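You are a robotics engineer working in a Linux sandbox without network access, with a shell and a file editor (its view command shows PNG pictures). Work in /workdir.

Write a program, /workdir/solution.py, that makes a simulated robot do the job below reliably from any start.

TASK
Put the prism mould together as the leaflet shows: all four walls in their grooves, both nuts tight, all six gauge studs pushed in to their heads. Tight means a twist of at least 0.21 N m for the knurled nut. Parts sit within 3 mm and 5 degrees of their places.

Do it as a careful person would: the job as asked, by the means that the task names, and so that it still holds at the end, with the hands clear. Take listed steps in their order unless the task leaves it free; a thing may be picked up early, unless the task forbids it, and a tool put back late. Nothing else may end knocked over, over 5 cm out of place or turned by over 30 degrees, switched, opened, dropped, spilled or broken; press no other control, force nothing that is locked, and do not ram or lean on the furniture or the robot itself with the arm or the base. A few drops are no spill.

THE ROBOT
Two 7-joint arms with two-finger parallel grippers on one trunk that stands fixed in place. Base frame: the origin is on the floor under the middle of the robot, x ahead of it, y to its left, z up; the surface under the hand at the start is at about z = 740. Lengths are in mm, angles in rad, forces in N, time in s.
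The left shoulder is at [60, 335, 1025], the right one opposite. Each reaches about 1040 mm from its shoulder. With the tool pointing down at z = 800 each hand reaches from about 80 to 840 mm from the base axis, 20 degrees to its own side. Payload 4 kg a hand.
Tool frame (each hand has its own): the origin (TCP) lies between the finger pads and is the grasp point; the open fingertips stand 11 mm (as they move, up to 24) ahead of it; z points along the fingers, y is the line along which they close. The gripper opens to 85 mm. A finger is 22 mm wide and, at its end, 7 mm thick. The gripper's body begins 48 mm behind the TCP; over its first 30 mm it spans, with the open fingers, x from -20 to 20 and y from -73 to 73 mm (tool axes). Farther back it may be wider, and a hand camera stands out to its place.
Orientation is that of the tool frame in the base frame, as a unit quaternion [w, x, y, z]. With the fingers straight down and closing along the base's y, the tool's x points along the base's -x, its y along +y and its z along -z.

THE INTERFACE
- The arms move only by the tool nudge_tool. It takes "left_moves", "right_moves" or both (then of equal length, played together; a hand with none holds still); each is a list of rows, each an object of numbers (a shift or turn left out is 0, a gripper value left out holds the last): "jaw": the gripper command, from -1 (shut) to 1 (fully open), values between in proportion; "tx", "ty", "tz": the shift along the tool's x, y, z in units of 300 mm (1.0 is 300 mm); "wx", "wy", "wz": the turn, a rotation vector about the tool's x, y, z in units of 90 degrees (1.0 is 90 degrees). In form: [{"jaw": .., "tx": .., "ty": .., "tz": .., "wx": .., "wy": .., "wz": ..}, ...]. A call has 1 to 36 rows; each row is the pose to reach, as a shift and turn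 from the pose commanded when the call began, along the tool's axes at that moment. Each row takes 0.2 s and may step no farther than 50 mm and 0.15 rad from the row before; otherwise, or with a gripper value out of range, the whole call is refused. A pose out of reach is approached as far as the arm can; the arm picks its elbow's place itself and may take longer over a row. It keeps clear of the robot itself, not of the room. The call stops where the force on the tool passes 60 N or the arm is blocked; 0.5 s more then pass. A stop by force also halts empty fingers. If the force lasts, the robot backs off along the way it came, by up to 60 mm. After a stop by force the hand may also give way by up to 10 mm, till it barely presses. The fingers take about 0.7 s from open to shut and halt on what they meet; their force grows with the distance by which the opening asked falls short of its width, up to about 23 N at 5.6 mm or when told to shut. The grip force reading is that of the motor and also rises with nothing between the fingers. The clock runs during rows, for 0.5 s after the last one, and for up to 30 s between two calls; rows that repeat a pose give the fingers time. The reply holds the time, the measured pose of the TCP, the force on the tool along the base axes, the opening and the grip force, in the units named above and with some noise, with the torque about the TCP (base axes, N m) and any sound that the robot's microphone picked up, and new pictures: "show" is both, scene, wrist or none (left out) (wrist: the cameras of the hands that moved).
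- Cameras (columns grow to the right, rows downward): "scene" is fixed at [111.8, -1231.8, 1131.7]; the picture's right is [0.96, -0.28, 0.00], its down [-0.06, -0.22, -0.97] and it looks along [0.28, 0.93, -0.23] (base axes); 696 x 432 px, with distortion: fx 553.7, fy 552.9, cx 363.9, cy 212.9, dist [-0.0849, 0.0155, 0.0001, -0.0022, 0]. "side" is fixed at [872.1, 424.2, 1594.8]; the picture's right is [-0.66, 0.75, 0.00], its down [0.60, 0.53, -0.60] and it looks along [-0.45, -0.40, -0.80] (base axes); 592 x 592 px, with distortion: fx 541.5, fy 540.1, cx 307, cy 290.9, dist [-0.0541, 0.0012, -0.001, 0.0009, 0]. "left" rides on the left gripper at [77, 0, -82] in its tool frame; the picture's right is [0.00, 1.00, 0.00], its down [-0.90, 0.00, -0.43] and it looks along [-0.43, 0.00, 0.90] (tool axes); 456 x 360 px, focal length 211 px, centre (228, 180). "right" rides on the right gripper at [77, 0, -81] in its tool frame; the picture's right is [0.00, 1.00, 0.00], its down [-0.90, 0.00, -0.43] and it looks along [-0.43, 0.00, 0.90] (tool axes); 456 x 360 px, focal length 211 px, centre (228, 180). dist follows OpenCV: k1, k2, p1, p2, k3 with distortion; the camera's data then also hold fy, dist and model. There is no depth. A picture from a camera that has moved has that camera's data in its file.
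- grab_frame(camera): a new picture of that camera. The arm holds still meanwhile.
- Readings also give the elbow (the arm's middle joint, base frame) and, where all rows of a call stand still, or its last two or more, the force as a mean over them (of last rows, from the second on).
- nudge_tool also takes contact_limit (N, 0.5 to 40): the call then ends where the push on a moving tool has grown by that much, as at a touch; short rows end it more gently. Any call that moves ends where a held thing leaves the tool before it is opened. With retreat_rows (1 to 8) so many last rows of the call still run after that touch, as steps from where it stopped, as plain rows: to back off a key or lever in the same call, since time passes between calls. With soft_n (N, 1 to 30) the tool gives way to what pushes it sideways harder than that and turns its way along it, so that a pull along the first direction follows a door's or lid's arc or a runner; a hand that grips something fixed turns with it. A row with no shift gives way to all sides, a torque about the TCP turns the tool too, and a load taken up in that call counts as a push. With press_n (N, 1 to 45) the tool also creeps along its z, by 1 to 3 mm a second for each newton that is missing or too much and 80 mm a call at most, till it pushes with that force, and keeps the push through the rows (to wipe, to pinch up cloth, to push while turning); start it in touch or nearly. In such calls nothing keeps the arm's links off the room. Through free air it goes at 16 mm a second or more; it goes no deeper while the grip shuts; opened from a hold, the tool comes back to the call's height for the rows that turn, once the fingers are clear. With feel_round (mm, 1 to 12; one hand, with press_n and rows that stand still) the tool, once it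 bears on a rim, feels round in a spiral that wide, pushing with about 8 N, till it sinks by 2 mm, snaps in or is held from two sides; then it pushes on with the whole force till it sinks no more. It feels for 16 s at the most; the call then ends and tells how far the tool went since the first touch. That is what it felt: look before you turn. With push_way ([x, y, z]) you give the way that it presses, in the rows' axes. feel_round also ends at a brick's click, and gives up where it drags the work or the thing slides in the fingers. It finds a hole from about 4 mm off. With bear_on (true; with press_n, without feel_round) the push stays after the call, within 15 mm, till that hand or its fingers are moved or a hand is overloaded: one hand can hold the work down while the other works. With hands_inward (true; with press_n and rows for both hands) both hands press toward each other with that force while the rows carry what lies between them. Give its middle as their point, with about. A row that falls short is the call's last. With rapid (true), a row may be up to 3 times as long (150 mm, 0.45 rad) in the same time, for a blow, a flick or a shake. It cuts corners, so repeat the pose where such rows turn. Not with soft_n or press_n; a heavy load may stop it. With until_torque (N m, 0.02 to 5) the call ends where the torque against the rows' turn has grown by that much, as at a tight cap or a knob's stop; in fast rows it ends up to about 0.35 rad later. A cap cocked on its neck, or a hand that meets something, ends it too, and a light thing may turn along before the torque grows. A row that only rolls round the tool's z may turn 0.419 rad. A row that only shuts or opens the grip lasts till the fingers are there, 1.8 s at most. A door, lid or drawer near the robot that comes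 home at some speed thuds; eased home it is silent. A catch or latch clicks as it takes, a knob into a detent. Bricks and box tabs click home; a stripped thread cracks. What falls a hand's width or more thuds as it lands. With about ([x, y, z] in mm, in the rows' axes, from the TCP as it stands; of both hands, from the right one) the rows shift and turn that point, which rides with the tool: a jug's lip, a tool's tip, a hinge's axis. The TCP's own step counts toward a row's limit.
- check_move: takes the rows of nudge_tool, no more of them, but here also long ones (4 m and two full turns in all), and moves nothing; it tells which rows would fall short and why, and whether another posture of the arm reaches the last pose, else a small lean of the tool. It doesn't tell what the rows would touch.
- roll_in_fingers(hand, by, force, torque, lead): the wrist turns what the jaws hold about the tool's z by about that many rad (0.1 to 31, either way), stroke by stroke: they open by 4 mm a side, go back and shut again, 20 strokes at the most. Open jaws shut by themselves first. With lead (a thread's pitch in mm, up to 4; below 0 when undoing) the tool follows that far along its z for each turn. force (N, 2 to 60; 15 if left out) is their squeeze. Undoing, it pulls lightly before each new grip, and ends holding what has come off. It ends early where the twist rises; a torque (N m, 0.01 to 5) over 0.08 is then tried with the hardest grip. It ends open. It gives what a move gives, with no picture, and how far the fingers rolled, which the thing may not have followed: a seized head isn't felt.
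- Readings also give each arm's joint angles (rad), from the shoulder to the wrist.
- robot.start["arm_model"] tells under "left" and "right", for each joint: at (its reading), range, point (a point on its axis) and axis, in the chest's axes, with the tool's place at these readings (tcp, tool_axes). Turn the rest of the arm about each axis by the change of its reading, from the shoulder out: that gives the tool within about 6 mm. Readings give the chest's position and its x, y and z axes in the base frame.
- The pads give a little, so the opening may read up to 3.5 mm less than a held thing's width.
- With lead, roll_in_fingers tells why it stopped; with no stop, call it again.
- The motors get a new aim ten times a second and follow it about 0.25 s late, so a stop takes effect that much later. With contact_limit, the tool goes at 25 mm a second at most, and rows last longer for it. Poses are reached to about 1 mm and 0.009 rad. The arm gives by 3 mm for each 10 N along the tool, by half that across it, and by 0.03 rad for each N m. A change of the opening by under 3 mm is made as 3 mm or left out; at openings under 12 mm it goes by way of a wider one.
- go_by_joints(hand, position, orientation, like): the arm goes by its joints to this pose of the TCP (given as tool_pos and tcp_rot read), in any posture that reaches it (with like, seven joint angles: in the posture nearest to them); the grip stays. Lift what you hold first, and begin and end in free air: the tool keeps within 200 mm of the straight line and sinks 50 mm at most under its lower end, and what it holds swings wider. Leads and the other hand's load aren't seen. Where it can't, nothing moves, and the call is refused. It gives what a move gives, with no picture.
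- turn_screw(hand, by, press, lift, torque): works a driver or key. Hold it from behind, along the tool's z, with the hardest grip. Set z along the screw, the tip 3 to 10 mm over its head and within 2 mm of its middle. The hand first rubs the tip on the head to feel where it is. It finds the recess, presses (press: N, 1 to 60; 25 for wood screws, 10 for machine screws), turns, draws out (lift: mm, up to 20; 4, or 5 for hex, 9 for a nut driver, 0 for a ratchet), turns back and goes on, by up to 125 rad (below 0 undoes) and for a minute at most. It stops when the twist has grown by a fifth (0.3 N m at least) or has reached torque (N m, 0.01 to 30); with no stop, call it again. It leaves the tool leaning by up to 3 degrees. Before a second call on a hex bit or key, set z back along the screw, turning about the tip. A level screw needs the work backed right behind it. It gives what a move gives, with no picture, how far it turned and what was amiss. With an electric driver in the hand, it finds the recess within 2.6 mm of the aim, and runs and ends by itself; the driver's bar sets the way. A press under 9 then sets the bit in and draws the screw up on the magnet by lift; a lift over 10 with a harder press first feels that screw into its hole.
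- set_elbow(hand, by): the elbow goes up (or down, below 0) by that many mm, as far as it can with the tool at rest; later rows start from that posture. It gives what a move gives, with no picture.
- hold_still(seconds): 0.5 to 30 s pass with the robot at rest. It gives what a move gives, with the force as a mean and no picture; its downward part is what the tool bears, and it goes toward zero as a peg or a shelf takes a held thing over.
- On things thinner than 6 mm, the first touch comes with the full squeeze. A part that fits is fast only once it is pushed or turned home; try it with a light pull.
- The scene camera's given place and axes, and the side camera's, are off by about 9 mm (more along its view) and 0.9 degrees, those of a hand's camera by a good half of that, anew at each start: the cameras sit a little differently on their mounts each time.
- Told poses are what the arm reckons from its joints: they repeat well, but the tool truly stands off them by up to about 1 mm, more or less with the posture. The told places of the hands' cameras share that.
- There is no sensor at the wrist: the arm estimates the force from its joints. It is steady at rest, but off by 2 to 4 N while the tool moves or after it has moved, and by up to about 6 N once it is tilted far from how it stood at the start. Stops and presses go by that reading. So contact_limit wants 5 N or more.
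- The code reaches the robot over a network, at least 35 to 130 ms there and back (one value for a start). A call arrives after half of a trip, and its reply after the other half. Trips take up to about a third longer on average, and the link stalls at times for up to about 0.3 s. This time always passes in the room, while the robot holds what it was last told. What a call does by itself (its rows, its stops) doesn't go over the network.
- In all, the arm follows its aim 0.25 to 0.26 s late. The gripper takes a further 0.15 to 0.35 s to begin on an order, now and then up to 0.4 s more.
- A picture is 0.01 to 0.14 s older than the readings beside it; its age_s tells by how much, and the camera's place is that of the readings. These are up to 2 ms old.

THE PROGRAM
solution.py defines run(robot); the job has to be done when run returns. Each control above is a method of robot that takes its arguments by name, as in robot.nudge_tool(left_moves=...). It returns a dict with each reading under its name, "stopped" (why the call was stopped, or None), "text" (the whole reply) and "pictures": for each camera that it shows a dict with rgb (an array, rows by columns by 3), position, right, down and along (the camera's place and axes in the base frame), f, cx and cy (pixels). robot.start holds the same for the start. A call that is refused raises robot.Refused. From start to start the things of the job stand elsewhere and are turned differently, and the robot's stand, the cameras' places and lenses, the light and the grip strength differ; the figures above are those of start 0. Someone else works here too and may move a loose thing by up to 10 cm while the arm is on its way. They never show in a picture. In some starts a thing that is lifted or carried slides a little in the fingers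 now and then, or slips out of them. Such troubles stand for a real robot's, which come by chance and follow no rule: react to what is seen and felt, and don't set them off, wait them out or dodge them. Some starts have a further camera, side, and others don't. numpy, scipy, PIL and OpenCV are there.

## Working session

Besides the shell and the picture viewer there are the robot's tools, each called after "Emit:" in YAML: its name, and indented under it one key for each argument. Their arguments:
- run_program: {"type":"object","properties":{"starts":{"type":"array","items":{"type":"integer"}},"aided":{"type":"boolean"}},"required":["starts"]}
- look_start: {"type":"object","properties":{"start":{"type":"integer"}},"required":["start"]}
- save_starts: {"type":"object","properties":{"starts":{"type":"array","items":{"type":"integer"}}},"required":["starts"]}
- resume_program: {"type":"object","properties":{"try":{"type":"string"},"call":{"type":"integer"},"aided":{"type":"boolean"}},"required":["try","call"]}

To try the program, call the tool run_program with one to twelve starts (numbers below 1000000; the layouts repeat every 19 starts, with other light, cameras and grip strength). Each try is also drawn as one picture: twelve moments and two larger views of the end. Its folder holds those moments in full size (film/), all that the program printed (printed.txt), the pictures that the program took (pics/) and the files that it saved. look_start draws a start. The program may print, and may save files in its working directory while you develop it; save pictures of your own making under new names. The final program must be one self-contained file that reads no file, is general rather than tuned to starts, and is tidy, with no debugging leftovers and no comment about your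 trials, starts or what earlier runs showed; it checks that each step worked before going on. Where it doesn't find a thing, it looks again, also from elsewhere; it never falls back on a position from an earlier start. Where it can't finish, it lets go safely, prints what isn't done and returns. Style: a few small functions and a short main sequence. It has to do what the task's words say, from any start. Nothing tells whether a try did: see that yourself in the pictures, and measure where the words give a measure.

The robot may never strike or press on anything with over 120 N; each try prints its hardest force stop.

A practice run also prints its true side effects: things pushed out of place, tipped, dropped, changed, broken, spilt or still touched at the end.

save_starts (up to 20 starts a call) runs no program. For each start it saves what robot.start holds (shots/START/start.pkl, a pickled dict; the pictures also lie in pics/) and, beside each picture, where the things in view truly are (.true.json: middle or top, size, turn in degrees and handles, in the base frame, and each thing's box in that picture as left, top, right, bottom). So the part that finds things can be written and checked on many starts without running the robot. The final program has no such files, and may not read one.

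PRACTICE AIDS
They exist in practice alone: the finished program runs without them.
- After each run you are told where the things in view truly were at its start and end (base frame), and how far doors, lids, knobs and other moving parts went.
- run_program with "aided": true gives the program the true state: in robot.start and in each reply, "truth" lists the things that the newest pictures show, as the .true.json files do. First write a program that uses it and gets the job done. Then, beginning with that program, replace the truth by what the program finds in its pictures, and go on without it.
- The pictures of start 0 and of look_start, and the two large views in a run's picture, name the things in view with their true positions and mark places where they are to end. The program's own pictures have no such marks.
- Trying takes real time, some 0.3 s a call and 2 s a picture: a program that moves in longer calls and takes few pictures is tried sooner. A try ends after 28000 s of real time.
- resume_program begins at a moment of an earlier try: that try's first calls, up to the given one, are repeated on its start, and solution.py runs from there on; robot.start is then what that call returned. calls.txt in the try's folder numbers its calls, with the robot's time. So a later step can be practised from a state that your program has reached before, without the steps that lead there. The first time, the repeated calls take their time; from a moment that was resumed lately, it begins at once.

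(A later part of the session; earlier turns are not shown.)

Emit:
run_program:
  starts: [200,201,202,203,204,205,206,207,208,209,210,211]

```text
start 200: the program ran to its end; ended at 6179 s after 2606 calls; force stops 2, the hardest at 67 N; side effects: none; picture: runs/022_start200/film.png
truly, at the start (base frame, mm): mould base middle [419.0, -1.0, 774.0], turned -87.0 degrees; end plate middle [519.0, -220.0, 760.0], turned -92.0 degrees; end plate middle [456.0, 140.0, 760.0], turned 93.0 degrees; mould wall middle [342.0, 318.0, 766.0], turned -83.0 degrees; mould wall middle [391.0, 324.0, 766.0], turned -83.0 degrees; mould wall middle [441.0, 331.0, 766.0], turned -83.0 degrees; mould wall middle [638.0, 233.0, 760.0], turned -82.0 degrees; gauge stud middle [458.0, -155.0, 747.0], turned -110.0 degrees; gauge stud middle [372.0, -238.0, 747.0], turned -73.0 degrees; gauge stud middle [533.0, -166.0, 747.0], turned -111.0 degrees; gauge stud middle [486.0, -285.0, 747.0], turned -62.0 degrees; gauge stud middle [354.0, -329.0, 747.0], turned -127.0 degrees; gauge stud middle [597.0, -310.0, 747.0], turned -86.0 degrees; knurled nut middle [311.0, -478.0, 747.0], turned -109.0 degrees; knurled nut middle [317.0, -231.0, 747.0], turned -134.0 degrees; wooden holder middle [416.0, 328.0, 748.0], turned -83.0 degrees
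truly, at the end (base frame, mm): mould base middle [419.0, -1.0, 774.0], turned -87.0 degrees; end plate middle [519.0, -220.0, 760.0], turned -92.0 degrees; end plate middle [456.0, 140.0, 760.0], turned 93.0 degrees; mould wall middle [485.0, -349.0, 760.0], turned 180.0 degrees; mould wall middle [391.0, 324.0, 766.0], turned -83.0 degrees; mould wall middle [441.0, 331.0, 766.0], turned -83.0 degrees; mould wall middle [591.0, 0.0, 760.0], turned -89.0 degrees; gauge stud middle [458.0, -155.0, 747.0], turned -110.0 degrees; gauge stud middle [372.0, -238.0, 747.0], turned -73.0 degrees; gauge stud middle [533.0, -166.0, 747.0], turned -111.0 degrees; gauge stud middle [486.0, -285.0, 747.0], turned -62.0 degrees; gauge stud middle [354.0, -329.0, 747.0], turned -127.0 degrees; gauge stud middle [597.0, -310.0, 747.0], turned -86.0 degrees; knurled nut middle [311.0, -478.0, 747.0], turned -109.0 degrees; knurled nut middle [317.0, -231.0, 747.0], turned -134.0 degrees; wooden holder middle [416.0, 328.0, 748.0], turned -83.0 degrees
Looking again: the arm did not get where it was sent
Looking again: the wall slipped out
Looking again: the arm did not get where it was sent
Looking again: the arm did not get where it was sent
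Looking again: no hand can take up the wall
Looking again: the wall is no longer where it was
Looking again: a wall is missing
Looking again: the wall is no longer where it was
Looking again: the wall is no longer where it was
Looking again: no hand can take up the wall
Looking again: a wall is missing
Looking again: the wall is no longer where it was
Looking again: the wall is no longer where it was
Looking again: the arm did not get where it was sent
Looking again: the wall is no longer where it was
Looking again: the arm did not get where it was sent
Looking again: the arm did not get where it was sent
Not in place: end plate, end plate, nut, nut, wall, wall, wall, wall, gauge stud, gauge stud, gauge stud, gauge stud, gauge stud, gauge stud

start 201: the program ran to its end; ended at 2036 s after 775 calls; force stops 0; side effects: none; picture: runs/022_start201/film.png
truly, at the start (base frame, mm): mould base middle [586.0, 86.0, 774.0], turned -90.0 degrees; end plate middle [616.0, -97.0, 760.0], turned -87.0 degrees; end plate middle [412.0, 88.0, 760.0], turned -5.0 degrees; mould wall middle [693.0, 275.0, 760.0], turned -164.0 degrees; mould wall middle [555.0, 436.0, 766.0], turned -85.0 degrees; mould wall middle [443.0, 442.0, 760.0], turned -86.0 degrees; mould wall middle [655.0, 445.0, 766.0], turned -85.0 degrees; gauge stud middle [485.0, -70.0, 747.0], turned -101.0 degrees; gauge stud middle [431.0, -75.0, 747.0], turned -71.0 degrees; gauge stud middle [532.0, -153.0, 747.0], turned -95.0 degrees; gauge stud middle [461.0, -147.0, 747.0], turned -119.0 degrees; gauge stud middle [648.0, -210.0, 747.0], turned -95.0 degrees; gauge stud middle [656.0, -283.0, 747.0], turned -55.0 degrees; knurled nut middle [748.0, 148.0, 747.0], turned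 65.0 degrees; knurled nut middle [733.0, -198.0, 747.0], turned 74.0 degrees; wooden holder middle [580.0, 438.0, 748.0], turned -85.0 degrees
truly, at the end (base frame, mm): mould base middle [586.0, 86.0, 774.0], turned -90.0 degrees; end plate middle [586.0, -2.0, 774.0], turned -90.0 degrees; end plate middle [585.0, 174.0, 774.0], turned 90.0 degrees; mould wall middle [561.0, 86.0, 774.0], turned 90.0 degrees; mould wall middle [511.0, 86.0, 774.0], turned 90.0 degrees; mould wall middle [661.0, 86.0, 774.0], turned -90.0 degrees; mould wall middle [610.0, 86.0, 774.0], turned -90.0 degrees; gauge stud middle [635.0, 180.0, 774.0], turned -12.0 degrees; gauge stud middle [635.0, -8.0, 774.0], turned 13.0 degrees; gauge stud middle [536.0, 180.0, 774.0], turned -167.0 degrees; gauge stud middle [585.0, 180.0, 774.0], turned 102.0 degrees; gauge stud middle [586.0, -8.0, 774.0], turned -147.0 degrees; gauge stud middle [536.0, -8.0, 774.0], turned -13.0 degrees; knurled nut middle [678.0, -2.0, 801.0], turned 26.0 degrees; knurled nut middle [493.0, 173.0, 801.0], turned 142.0 degrees; wooden holder middle [580.0, 438.0, 748.0], turned -85.0 degrees
Looking again: the wall slipped out
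Looking again: a wall is missing
The mould is put together.

start 202: the program ran to its end; ended at 1788 s after 712 calls; force stops 0; side effects: none; picture: runs/022_start202/film.png
truly, at the start (base frame, mm): mould base middle [612.0, 142.0, 774.0], turned -91.0 degrees; end plate middle [712.0, -62.0, 760.0], turned -42.0 degrees; end plate middle [451.0, 130.0, 760.0], turned -1.0 degrees; mould wall middle [562.0, 303.0, 760.0], turned 164.0 degrees; mould wall middle [719.0, 355.0, 760.0], turned -102.0 degrees; mould wall middle [552.0, 453.0, 766.0], turned -99.0 degrees; mould wall middle [601.0, 444.0, 766.0], turned -99.0 degrees; gauge stud middle [399.0, -30.0, 747.0], turned -100.0 degrees; gauge stud middle [511.0, -125.0, 747.0], turned -88.0 degrees; gauge stud middle [601.0, -133.0, 747.0], turned -109.0 degrees; gauge stud middle [414.0, -240.0, 747.0], turned -60.0 degrees; gauge stud middle [431.0, -176.0, 747.0], turned -87.0 degrees; gauge stud middle [692.0, -229.0, 747.0], turned -101.0 degrees; knurled nut middle [462.0, -15.0, 747.0], turned 57.0 degrees; knurled nut middle [415.0, -93.0, 747.0], turned 86.0 degrees; wooden holder middle [527.0, 457.0, 748.0], turned -99.0 degrees
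truly, at the end (base frame, mm): mould base middle [612.0, 141.0, 774.0], turned -91.0 degrees; end plate middle [611.0, 54.0, 774.0], turned -91.0 degrees; end plate middle [613.0, 229.0, 774.0], turned 89.0 degrees; mould wall middle [687.0, 141.0, 774.0], turned 89.0 degrees; mould wall middle [537.0, 142.0, 774.0], turned 89.0 degrees; mould wall middle [587.0, 142.0, 774.0], turned -91.0 degrees; mould wall middle [637.0, 141.0, 774.0], turned -91.0 degrees; gauge stud middle [660.0, 47.0, 774.0], turned 85.0 degrees; gauge stud middle [663.0, 235.0, 774.0], turned -13.0 degrees; gauge stud middle [561.0, 48.0, 774.0], turned 134.0 degrees; gauge stud middle [563.0, 236.0, 774.0], turned 168.0 degrees; gauge stud middle [614.0, 235.0, 774.0], turned 28.0 degrees; gauge stud middle [610.0, 48.0, 774.0], turned -133.0 degrees; knurled nut middle [521.0, 230.0, 801.0], turned -171.0 degrees; knurled nut middle [703.0, 53.0, 801.0], turned 65.0 degrees; wooden holder middle [526.0, 457.0, 748.0], turned -99.0 degrees
Looking again: the wall is not in its place
The mould is put together.

start 203: the program ran to its end; ended at 1555 s after 624 calls; force stops 0; side effects: none; picture: runs/022_start203/film.png
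truly, at the start (base frame, mm): mould base middle [569.0, -7.0, 774.0], turned 17.0 degrees; end plate middle [514.0, -204.0, 760.0], turned -103.0 degrees; end plate middle [518.0, 182.0, 760.0], turned 86.0 degrees; mould wall middle [360.0, 316.0, 760.0], turned 108.0 degrees; mould wall middle [722.0, 307.0, 760.0], turned 84.0 degrees; mould wall middle [543.0, 300.0, 766.0], turned -90.0 degrees; mould wall middle [593.0, 300.0, 766.0], turned -90.0 degrees; gauge stud middle [359.0, -284.0, 747.0], turned -89.0 degrees; gauge stud middle [358.0, -212.0, 747.0], turned -62.0 degrees; gauge stud middle [446.0, -277.0, 747.0], turned -95.0 degrees; gauge stud middle [403.0, -302.0, 747.0], turned -96.0 degrees; gauge stud middle [514.0, -293.0, 747.0], turned -66.0 degrees; gauge stud middle [669.0, -392.0, 747.0], turned -58.0 degrees; knurled nut middle [656.0, -217.0, 747.0], turned 41.0 degrees; knurled nut middle [559.0, -476.0, 747.0], turned 19.0 degrees; wooden holder middle [518.0, 300.0, 748.0], turned -90.0 degrees
truly, at the end (base frame, mm): mould base middle [569.0, -7.0, 774.0], turned 17.0 degrees; end plate middle [484.0, -32.0, 774.0], turned -164.0 degrees; end plate middle [653.0, 18.0, 774.0], turned 16.0 degrees; mould wall middle [590.0, -79.0, 774.0], turned -164.0 degrees; mould wall middle [561.0, 17.0, 774.0], turned 16.0 degrees; mould wall middle [576.0, -31.0, 774.0], turned 16.0 degrees; mould wall middle [548.0, 65.0, 774.0], turned 16.0 degrees; gauge stud middle [659.0, 20.0, 774.0], turned -87.0 degrees; gauge stud middle [673.0, -29.0, 774.0], turned 118.0 degrees; gauge stud middle [465.0, 15.0, 774.0], turned 78.0 degrees; gauge stud middle [645.0, 67.0, 774.0], turned -38.0 degrees; gauge stud middle [492.0, -81.0,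 774.0], turned -87.0 degrees; gauge stud middle [479.0, -33.0, 774.0], turned -138.0 degrees; knurled nut middle [627.0, 106.0, 801.0], turned 33.0 degrees; knurled nut middle [511.0, -120.0, 801.0], turned -139.0 degrees; wooden holder middle [517.0, 300.0, 748.0], turned -90.0 degrees
The mould is put together.

start 204: the program ran to its end; ended at 1503 s after 567 calls; force stops 0; side effects: none; picture: runs/022_start204/film.png
truly, at the start (base frame, mm): mould base middle [525.0, 36.0, 774.0], turned -90.0 degrees; end plate middle [741.0, -12.0, 760.0], turned 172.0 degrees; end plate middle [548.0, 212.0, 760.0], turned 90.0 degrees; mould wall middle [602.0, 332.0, 766.0], turned -73.0 degrees; mould wall middle [650.0, 347.0, 766.0], turned -73.0 degrees; mould wall middle [477.0, 369.0, 760.0], turned -64.0 degrees; mould wall middle [686.0, 81.0, 760.0], turned 93.0 degrees; gauge stud middle [397.0, -126.0, 747.0], turned -113.0 degrees; gauge stud middle [537.0, -225.0, 747.0], turned -92.0 degrees; gauge stud middle [624.0, -197.0, 747.0], turned -115.0 degrees; gauge stud middle [434.0, -351.0, 747.0], turned -91.0 degrees; gauge stud middle [490.0, -340.0, 747.0], turned -111.0 degrees; gauge stud middle [662.0, -281.0, 747.0], turned -68.0 degrees; knurled nut middle [687.0, -214.0, 747.0], turned -172.0 degrees; knurled nut middle [566.0, -163.0, 747.0], turned -96.0 degrees; wooden holder middle [674.0, 355.0, 748.0], turned -73.0 degrees
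truly, at the end (base frame, mm): mould base middle [525.0, 36.0, 774.0], turned -90.0 degrees; end plate middle [525.0, -52.0, 774.0], turned -90.0 degrees; end plate middle [526.0, 125.0, 774.0], turned 90.0 degrees; mould wall middle [500.0, 36.0, 774.0], turned 90.0 degrees; mould wall middle [450.0, 36.0, 774.0], turned 90.0 degrees; mould wall middle [550.0, 37.0, 774.0], turned -90.0 degrees; mould wall middle [601.0, 36.0, 774.0], turned 90.0 degrees; gauge stud middle [575.0, 131.0, 774.0], turned -11.0 degrees; gauge stud middle [475.0, 131.0, 774.0], turned -131.0 degrees; gauge stud middle [526.0, 131.0, 774.0], turned -166.0 degrees; gauge stud middle [525.0, -58.0, 774.0], turned -14.0 degrees; gauge stud middle [475.0, -58.0, 774.0], turned -127.0 degrees; gauge stud middle [575.0, -58.0, 774.0], turned -131.0 degrees; knurled nut middle [433.0, 124.0, 801.0], turned -104.0 degrees; knurled nut middle [617.0, -52.0, 801.0], turned 148.0 degrees
The mould is put together.

start 205: the program ran to its end; ended at 1734 s after 689 calls; force stops 0; side effects: none; picture: runs/022_start205/film.png
truly, at the start (base frame, mm): mould base middle [549.0, -84.0, 774.0], turned -90.0 degrees; end plate middle [523.0, -246.0, 760.0], turned 100.0 degrees; end plate middle [496.0, 85.0, 760.0], turned 104.0 degrees; mould wall middle [678.0, 228.0, 760.0], turned 56.0 degrees; mould wall middle [436.0, 280.0, 766.0], turned -77.0 degrees; mould wall middle [485.0, 291.0, 766.0], turned -77.0 degrees; mould wall middle [534.0, 302.0, 766.0], turned -77.0 degrees; gauge stud middle [351.0, -275.0, 747.0], turned -119.0 degrees; gauge stud middle [580.0, -315.0, 747.0], turned -78.0 degrees; gauge stud middle [521.0, -342.0, 747.0], turned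 -112.0 degrees; gauge stud middle [428.0, -464.0, 747.0], turned -75.0 degrees; gauge stud middle [599.0, -422.0, 747.0], turned -52.0 degrees; gauge stud middle [412.0, -330.0, 747.0], turned -114.0 degrees; knurled nut middle [720.0, -326.0, 747.0], turned 62.0 degrees; knurled nut middle [366.0, -395.0, 747.0], turned -50.0 degrees; wooden holder middle [461.0, 286.0, 748.0], turned -77.0 degrees
truly, at the end (base frame, mm): mould base middle [549.0, -84.0, 774.0], turned -90.0 degrees; end plate middle [549.0, 4.0, 774.0], turned 90.0 degrees; end plate middle [549.0, -172.0, 774.0], turned -90.0 degrees; mould wall middle [524.0, -84.0, 774.0], turned 90.0 degrees; mould wall middle [474.0, -84.0, 774.0], turned 90.0 degrees; mould wall middle [574.0, -83.0, 774.0], turned -90.0 degrees; mould wall middle [624.0, -83.0, 774.0], turned 90.0 degrees; gauge stud middle [599.0, -178.0, 774.0], turned 3.0 degrees; gauge stud middle [599.0, 10.0, 774.0], turned -13.0 degrees; gauge stud middle [498.0, -178.0, 774.0], turned 12.0 degrees; gauge stud middle [549.0, 10.0, 774.0], turned 12.0 degrees; gauge stud middle [500.0, 10.0, 774.0], turned 12.0 degrees; gauge stud middle [548.0, -178.0, 774.0], turned -168.0 degrees; knurled nut middle [457.0, 4.0, 801.0], turned 143.0 degrees; knurled nut middle [641.0, -172.0, 801.0], turned -137.0 degrees; wooden holder middle [460.0, 286.0, 748.0], turned -77.0 degrees
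Looking again: the end plate slipped out
The mould is put together.

start 206: the program ran to its end; ended at 2248 s after 928 calls; force stops 0; side effects: none; picture: runs/022_start206/film.png
truly, at the start (base frame, mm): mould base middle [611.0, 23.0, 774.0], turned 95.0 degrees; end plate middle [352.0, -15.0, 760.0], turned 177.0 degrees; end plate middle [358.0, 265.0, 760.0], turned -19.0 degrees; mould wall middle [443.0, 350.0, 766.0], turned -90.0 degrees; mould wall middle [493.0, 350.0, 766.0], turned -90.0 degrees; mould wall middle [707.0, 360.0, 760.0], turned 96.0 degrees; mould wall middle [586.0, 209.0, 760.0], turned -166.0 degrees; gauge stud middle [417.0, -207.0, 747.0], turned -109.0 degrees; gauge stud middle [481.0, -155.0, 747.0], turned -105.0 degrees; gauge stud middle [640.0, -133.0, 747.0], turned -87.0 degrees; gauge stud middle [510.0, -252.0, 747.0], turned -106.0 degrees; gauge stud middle [373.0, -326.0, 747.0], turned -123.0 degrees; gauge stud middle [434.0, -313.0, 747.0], turned -123.0 degrees; knurled nut middle [444.0, -404.0, 747.0], turned 153.0 degrees; knurled nut middle [454.0, -77.0, 747.0], turned -69.0 degrees; wooden holder middle [518.0, 350.0, 748.0], turned -90.0 degrees
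truly, at the end (base frame, mm): mould base middle [611.0, 23.0, 774.0], turned 95.0 degrees; end plate middle [604.0, 111.0, 774.0], turned 95.0 degrees; end plate middle [618.0, -65.0, 774.0], turned -85.0 degrees; mould wall middle [636.0, 26.0, 774.0], turned 95.0 degrees; mould wall middle [687.0, 30.0, 774.0], turned 95.0 degrees; mould wall middle [586.0, 21.0, 774.0], turned -86.0 degrees; mould wall middle [537.0, 17.0, 774.0], turned -85.0 degrees; gauge stud middle [654.0, 121.0, 774.0], turned -7.0 degrees; gauge stud middle [604.0, 117.0, 774.0], turned -9.0 degrees; gauge stud middle [554.0, 113.0, 774.0], turned -48.0 degrees; gauge stud middle [669.0, -66.0, 774.0], turned -116.0 degrees; gauge stud middle [619.0, -71.0, 774.0], turned -155.0 degrees; gauge stud middle [569.0, -74.0, 774.0], turned -103.0 degrees; knurled nut middle [711.0, -57.0, 801.0], turned -9.0 degrees; knurled nut middle [512.0, 103.0, 801.0], turned -14.0 degrees; wooden holder middle [518.0, 350.0, 748.0], turned -90.0 degrees
Looking again: the nut slipped out
Looking again: the nut slipped out
Looking again: the wall slipped out
The mould is put together.

start 207: the program ran to its end; ended at 1474 s after 567 calls; force stops 0; side effects: none; picture: runs/022_start207/film.png
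truly, at the start (base frame, mm): mould base middle [487.0, 127.0, 774.0], turned 103.0 degrees; end plate middle [675.0, -143.0, 760.0], turned -105.0 degrees; end plate middle [564.0, 324.0, 760.0], turned 75.0 degrees; mould wall middle [368.0, 381.0, 760.0], turned -97.0 degrees; mould wall middle [687.0, 528.0, 760.0], turned 122.0 degrees; mould wall middle [534.0, 460.0, 766.0], turned -84.0 degrees; mould wall middle [584.0, 465.0, 766.0], turned -84.0 degrees; gauge stud middle [375.0, -133.0, 747.0], turned -121.0 degrees; gauge stud middle [504.0, -135.0, 747.0], turned -96.0 degrees; gauge stud middle [624.0, -66.0, 747.0], turned -96.0 degrees; gauge stud middle [443.0, -100.0, 747.0], turned -117.0 degrees; gauge stud middle [467.0, -234.0, 747.0], turned -117.0 degrees; gauge stud middle [522.0, -241.0, 747.0], turned -83.0 degrees; knurled nut middle [367.0, -245.0, 747.0], turned -35.0 degrees; knurled nut middle [648.0, -239.0, 747.0], turned -62.0 degrees; wooden holder middle [509.0, 457.0, 748.0], turned -84.0 degrees
truly, at the end (base frame, mm): mould base middle [487.0, 127.0, 774.0], turned 103.0 degrees; end plate middle [506.0, 41.0, 774.0], turned -77.0 degrees; end plate middle [467.0, 213.0, 774.0], turned 103.0 degrees; mould wall middle [462.0, 122.0, 774.0], turned -77.0 degrees; mould wall middle [559.0, 144.0, 774.0], turned 103.0 degrees; mould wall middle [413.0, 111.0, 774.0], turned -77.0 degrees; mould wall middle [511.0, 133.0, 774.0], turned -77.0 degrees; gauge stud middle [466.0, 219.0, 774.0], turned -155.0 degrees; gauge stud middle [556.0, 46.0, 774.0], turned 157.0 degrees; gauge stud middle [459.0, 24.0, 774.0], turned 110.0 degrees; gauge stud middle [515.0, 230.0, 774.0], turned 28.0 degrees; gauge stud middle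 [508.0, 35.0, 774.0], turned -11.0 degrees; gauge stud middle [418.0, 208.0, 774.0], turned 133.0 degrees; knurled nut middle [596.0, 62.0, 801.0], turned -139.0 degrees; knurled nut middle [377.0, 192.0, 801.0], turned 19.0 degrees; wooden holder middle [508.0, 457.0, 748.0], turned -85.0 degrees
The mould is put together.

start 208: the program ran to its end; ended at 1492 s after 572 calls; force stops 0; side effects: none; picture: runs/022_start208/film.png
truly, at the start (base frame, mm): mould base middle [498.0, -27.0, 774.0], turned -23.0 degrees; end plate middle [363.0, -344.0, 760.0], turned 163.0 degrees; end plate middle [546.0, 176.0, 760.0], turned 90.0 degrees; mould wall middle [358.0, 347.0, 760.0], turned 73.0 degrees; mould wall middle [493.0, 300.0, 766.0], turned -90.0 degrees; mould wall middle [543.0, 300.0, 766.0], turned -90.0 degrees; mould wall middle [693.0, 296.0, 760.0], turned -119.0 degrees; gauge stud middle [479.0, -210.0, 747.0], turned -61.0 degrees; gauge stud middle [507.0, -275.0, 747.0], turned -99.0 degrees; gauge stud middle [615.0, -311.0, 747.0], turned -116.0 degrees; gauge stud middle [443.0, -329.0, 747.0], turned -79.0 degrees; gauge stud middle [594.0, -376.0, 747.0], turned -114.0 degrees; gauge stud middle [463.0, -401.0, 747.0], turned -62.0 degrees; knurled nut middle [682.0, -40.0, 747.0], turned -179.0 degrees; knurled nut middle [598.0, -232.0, 747.0], turned 46.0 degrees; wooden holder middle [518.0, 300.0, 748.0], turned -90.0 degrees
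truly, at the end (base frame, mm): mould base middle [498.0, -27.0, 774.0], turned -23.0 degrees; end plate middle [579.0, -62.0, 774.0], turned -23.0 degrees; end plate middle [418.0, 8.0, 774.0], turned 157.0 degrees; mould wall middle [489.0, -49.0, 774.0], turned -23.0 degrees; mould wall middle [528.0, 43.0, 774.0], turned 157.0 degrees; mould wall middle [508.0, -4.0, 774.0], turned 157.0 degrees; mould wall middle [469.0, -96.0, 774.0], turned -23.0 degrees; gauge stud middle [565.0, -110.0, 774.0], turned -125.0 degrees; gauge stud middle [604.0, -18.0, 774.0], turned 119.0 degrees; gauge stud middle [584.0, -64.0, 774.0], turned 79.0 degrees; gauge stud middle [432.0, 57.0, 774.0], turned 113.0 degrees; gauge stud middle [392.0, -36.0, 774.0], turned 132.0 degrees; gauge stud middle [412.0, 11.0, 774.0], turned -150.0 degrees; knurled nut middle [381.0, -77.0, 801.0], turned -63.0 degrees; knurled nut middle [615.0, 23.0, 801.0], turned 28.0 degrees; wooden holder middle [518.0, 300.0, 748.0], turned -90.0 degrees
The mould is put together.

start 209: the program ran to its end; ended at 2194 s after 931 calls; force stops 0; side effects: none; picture: runs/022_start209/film.png
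truly, at the start (base frame, mm): mould base middle [492.0, -17.0, 774.0], turned -88.0 degrees; end plate middle [552.0, -210.0, 760.0], turned 87.0 degrees; end plate middle [470.0, 179.0, 760.0], turned -90.0 degrees; mould wall middle [465.0, 327.0, 766.0], turned -92.0 degrees; mould wall middle [673.0, 160.0, 760.0], turned -119.0 degrees; mould wall middle [360.0, 302.0, 760.0], turned 78.0 degrees; mould wall middle [393.0, 131.0, 760.0], turned 178.0 degrees; gauge stud middle [365.0, -246.0, 747.0], turned -53.0 degrees; gauge stud middle [449.0, -301.0, 747.0], turned -105.0 degrees; gauge stud middle [529.0, -279.0, 747.0], turned -72.0 degrees; gauge stud middle [380.0, -312.0, 747.0], turned -55.0 degrees; gauge stud middle [483.0, -385.0, 747.0], turned -87.0 degrees; gauge stud middle [648.0, -294.0, 747.0], turned -68.0 degrees; knurled nut middle [612.0, -398.0, 747.0], turned -148.0 degrees; knurled nut middle [396.0, -456.0, 747.0], turned -120.0 degrees; wooden holder middle [540.0, 325.0, 748.0], turned -92.0 degrees
truly, at the end (base frame, mm): mould base middle [492.0, -17.0, 774.0], turned -88.0 degrees; end plate middle [490.0, 71.0, 774.0], turned 91.0 degrees; end plate middle [494.0, -105.0, 774.0], turned -89.0 degrees; mould wall middle [517.0, -16.0, 774.0], turned 91.0 degrees; mould wall middle [417.0, -19.0, 774.0], turned -88.0 degrees; mould wall middle [467.0, -17.0, 774.0], turned 91.0 degrees; mould wall middle [567.0, -14.0, 774.0], turned -89.0 degrees; gauge stud middle [540.0, 78.0, 774.0], turned -45.0 degrees; gauge stud middle [495.0, -111.0, 774.0], turned 51.0 degrees; gauge stud middle [439.0, 76.0, 774.0], turned -15.0 degrees; gauge stud middle [545.0, -109.0, 774.0], turned -84.0 degrees; gauge stud middle [490.0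, 77.0, 774.0], turned 124.0 degrees; gauge stud middle [444.0, -112.0, 774.0], turned -167.0 degrees; knurled nut middle [587.0, -102.0, 801.0], turned 129.0 degrees; knurled nut middle [398.0, 69.0, 801.0], turned 72.0 degrees; wooden holder middle [540.0, 325.0, 748.0], turned -92.0 degrees
Looking again: the nut slipped out
Looking again: a gauge stud is missing
Looking again: a gauge stud is missing
Looking again: a gauge stud is missing
The mould is put together.

start 210: the program ran to its end; ended at 1837 s after 747 calls; force stops 0; side effects: none; picture: runs/022_start210/film.png
truly, at the start (base frame, mm): mould base middle [565.0, 91.0, 774.0], turned -77.0 degrees; end plate middle [360.0, -88.0, 760.0], turned -11.0 degrees; end plate middle [613.0, 326.0, 760.0], turned 86.0 degrees; mould wall middle [545.0, 470.0, 766.0], turned -77.0 degrees; mould wall middle [408.0, 288.0, 760.0], turned 91.0 degrees; mould wall middle [390.0, 524.0, 760.0], turned 95.0 degrees; mould wall middle [731.0, 186.0, 760.0], turned 90.0 degrees; gauge stud middle [447.0, -131.0, 747.0], turned -80.0 degrees; gauge stud middle [499.0, -120.0, 747.0], turned -100.0 degrees; gauge stud middle [655.0, -131.0, 747.0], turned -93.0 degrees; gauge stud middle [392.0, -247.0, 747.0], turned -60.0 degrees; gauge stud middle [493.0, -188.0, 747.0], turned -90.0 degrees; gauge stud middle [597.0, -112.0, 747.0], turned -115.0 degrees; knurled nut middle [622.0, -253.0, 747.0], turned 24.0 degrees; knurled nut middle [619.0, -193.0, 747.0], turned -128.0 degrees; wooden holder middle [619.0, 487.0, 748.0], turned -77.0 degrees
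truly, at the end (base frame, mm): mould base middle [565.0, 91.0, 774.0], turned -77.0 degrees; end plate middle [584.0, 5.0, 774.0], turned -77.0 degrees; end plate middle [545.0, 177.0, 774.0], turned 103.0 degrees; mould wall middle [638.0, 108.0, 774.0], turned -77.0 degrees; mould wall middle [589.0, 97.0, 774.0], turned 103.0 degrees; mould wall middle [540.0, 85.0, 774.0], turned -77.0 degrees; mould wall middle [491.0, 75.0, 774.0], turned 103.0 degrees; gauge stud middle [585.0, 0.0, 774.0], turned 49.0 degrees; gauge stud middle [592.0, 194.0, 774.0], turned 1.0 degrees; gauge stud middle [537.0, -11.0, 774.0], turned 179.0 degrees; gauge stud middle [495.0, 172.0, 774.0], turned 119.0 degrees; gauge stud middle [544.0, 183.0, 774.0], turned 180.0 degrees; gauge stud middle [634.0, 11.0, 774.0], turned -154.0 degrees; knurled nut middle [455.0, 157.0, 801.0], turned 117.0 degrees; knurled nut middle [674.0, 26.0, 801.0], turned 129.0 degrees; wooden holder middle [618.0, 487.0, 748.0], turned -77.0 degrees
Looking again: the end plate slipped out
Looking again: the end plate slipped out
Looking again: the fingers missed the nut
The mould is put together.

start 211: the program ran to its end; ended at 1669 s after 674 calls; force stops 0; side effects: none; picture: runs/022_start211/film.png
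truly, at the start (base frame, mm): mould base middle [698.0, 124.0, 774.0], turned -172.0 degrees; end plate middle [562.0, -67.0, 760.0], turned 111.0 degrees; end plate middle [455.0, 207.0, 760.0], turned 6.0 degrees; mould wall middle [571.0, 420.0, 766.0], turned -91.0 degrees; mould wall middle [601.0, 302.0, 760.0], turned -178.0 degrees; mould wall middle [671.0, 418.0, 766.0], turned -91.0 degrees; mould wall middle [811.0, 382.0, 760.0], turned -122.0 degrees; gauge stud middle [521.0, -198.0, 747.0], turned -97.0 degrees; gauge stud middle [693.0, -217.0, 747.0], turned -53.0 degrees; gauge stud middle [767.0, -68.0, 747.0], turned -65.0 degrees; gauge stud middle [470.0, -181.0, 747.0], turned -100.0 degrees; gauge stud middle [597.0, -279.0, 747.0], turned -98.0 degrees; gauge stud middle [751.0, -264.0, 747.0], turned -59.0 degrees; knurled nut middle [702.0, -289.0, 747.0], turned 96.0 degrees; knurled nut middle [665.0, -341.0, 747.0], turned 157.0 degrees; wooden holder middle [646.0, 418.0, 748.0], turned -91.0 degrees
truly, at the end (base frame, mm): mould base middle [698.0, 124.0, 774.0], turned -171.0 degrees; end plate middle [785.0, 137.0, 774.0], turned 8.0 degrees; end plate middle [612.0, 112.0, 774.0], turned -172.0 degrees; mould wall middle [702.0, 100.0, 774.0], turned 8.0 degrees; mould wall middle [709.0, 51.0, 774.0], turned -172.0 degrees; mould wall middle [695.0, 149.0, 774.0], turned -172.0 degrees; mould wall middle [687.0, 199.0, 774.0], turned -172.0 degrees; gauge stud middle [799.0, 89.0, 774.0], turned -93.0 degrees; gauge stud middle [784.0, 188.0, 774.0], turned 112.0 degrees; gauge stud middle [613.0, 62.0, 774.0], turned 85.0 degrees; gauge stud middle [791.0, 137.0, 774.0], turned -70.0 degrees; gauge stud middle [598.0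, 160.0, 774.0], turned -95.0 degrees; gauge stud middle [606.0, 111.0, 774.0], turned -158.0 degrees; knurled nut middle [625.0, 20.0, 801.0], turned -86.0 degrees; knurled nut middle [772.0, 229.0, 801.0], turned 160.0 degrees; wooden holder middle [645.0, 418.0, 748.0], turned -91.0 degrees
The mould is put together.
```

```bash
cd /workdir; mkdir -p keep; cp solution.py keep/final_v1.py; cp -r src keep/src_v1; ls runs/022_start200; head -60 runs/022_start200/calls.txt | cut -c1-150 | tail -32
```

```text
calls.txt
film
film.png
pics
printed.txt
solution.py
29 53.3 s nudge_tool
30 59.9 s nudge_tool
31 60.6 s nudge_tool
32 62.4 s nudge_tool
33 63.2 s nudge_tool
34 64.0 s nudge_tool
35 67.0 s nudge_tool
36 67.7 s nudge_tool
37 68.5 s nudge_tool
38 71.1 s nudge_tool
39 71.8 s nudge_tool
40 72.6 s nudge_tool
41 76.0 s nudge_tool
42 76.8 s nudge_tool
43 84.1 s nudge_tool
44 87.3 s nudge_tool
45 88.1 s nudge_tool
46 88.8 s nudge_tool
47 92.6 s nudge_tool
48 93.4 s nudge_tool
49 94.2 s nudge_tool
50 98.0 s nudge_tool
51 98.7 s nudge_tool
52 99.5 s nudge_tool
53 102.9 s nudge_tool
54 103.6 s nudge_tool
55 134.4 s nudge_tool
56 141.0 s nudge_tool
57 141.8 s nudge_tool
58 146.0 s nudge_tool
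59 146.7 s nudge_tool
60 147.6 s nudge_tool
```

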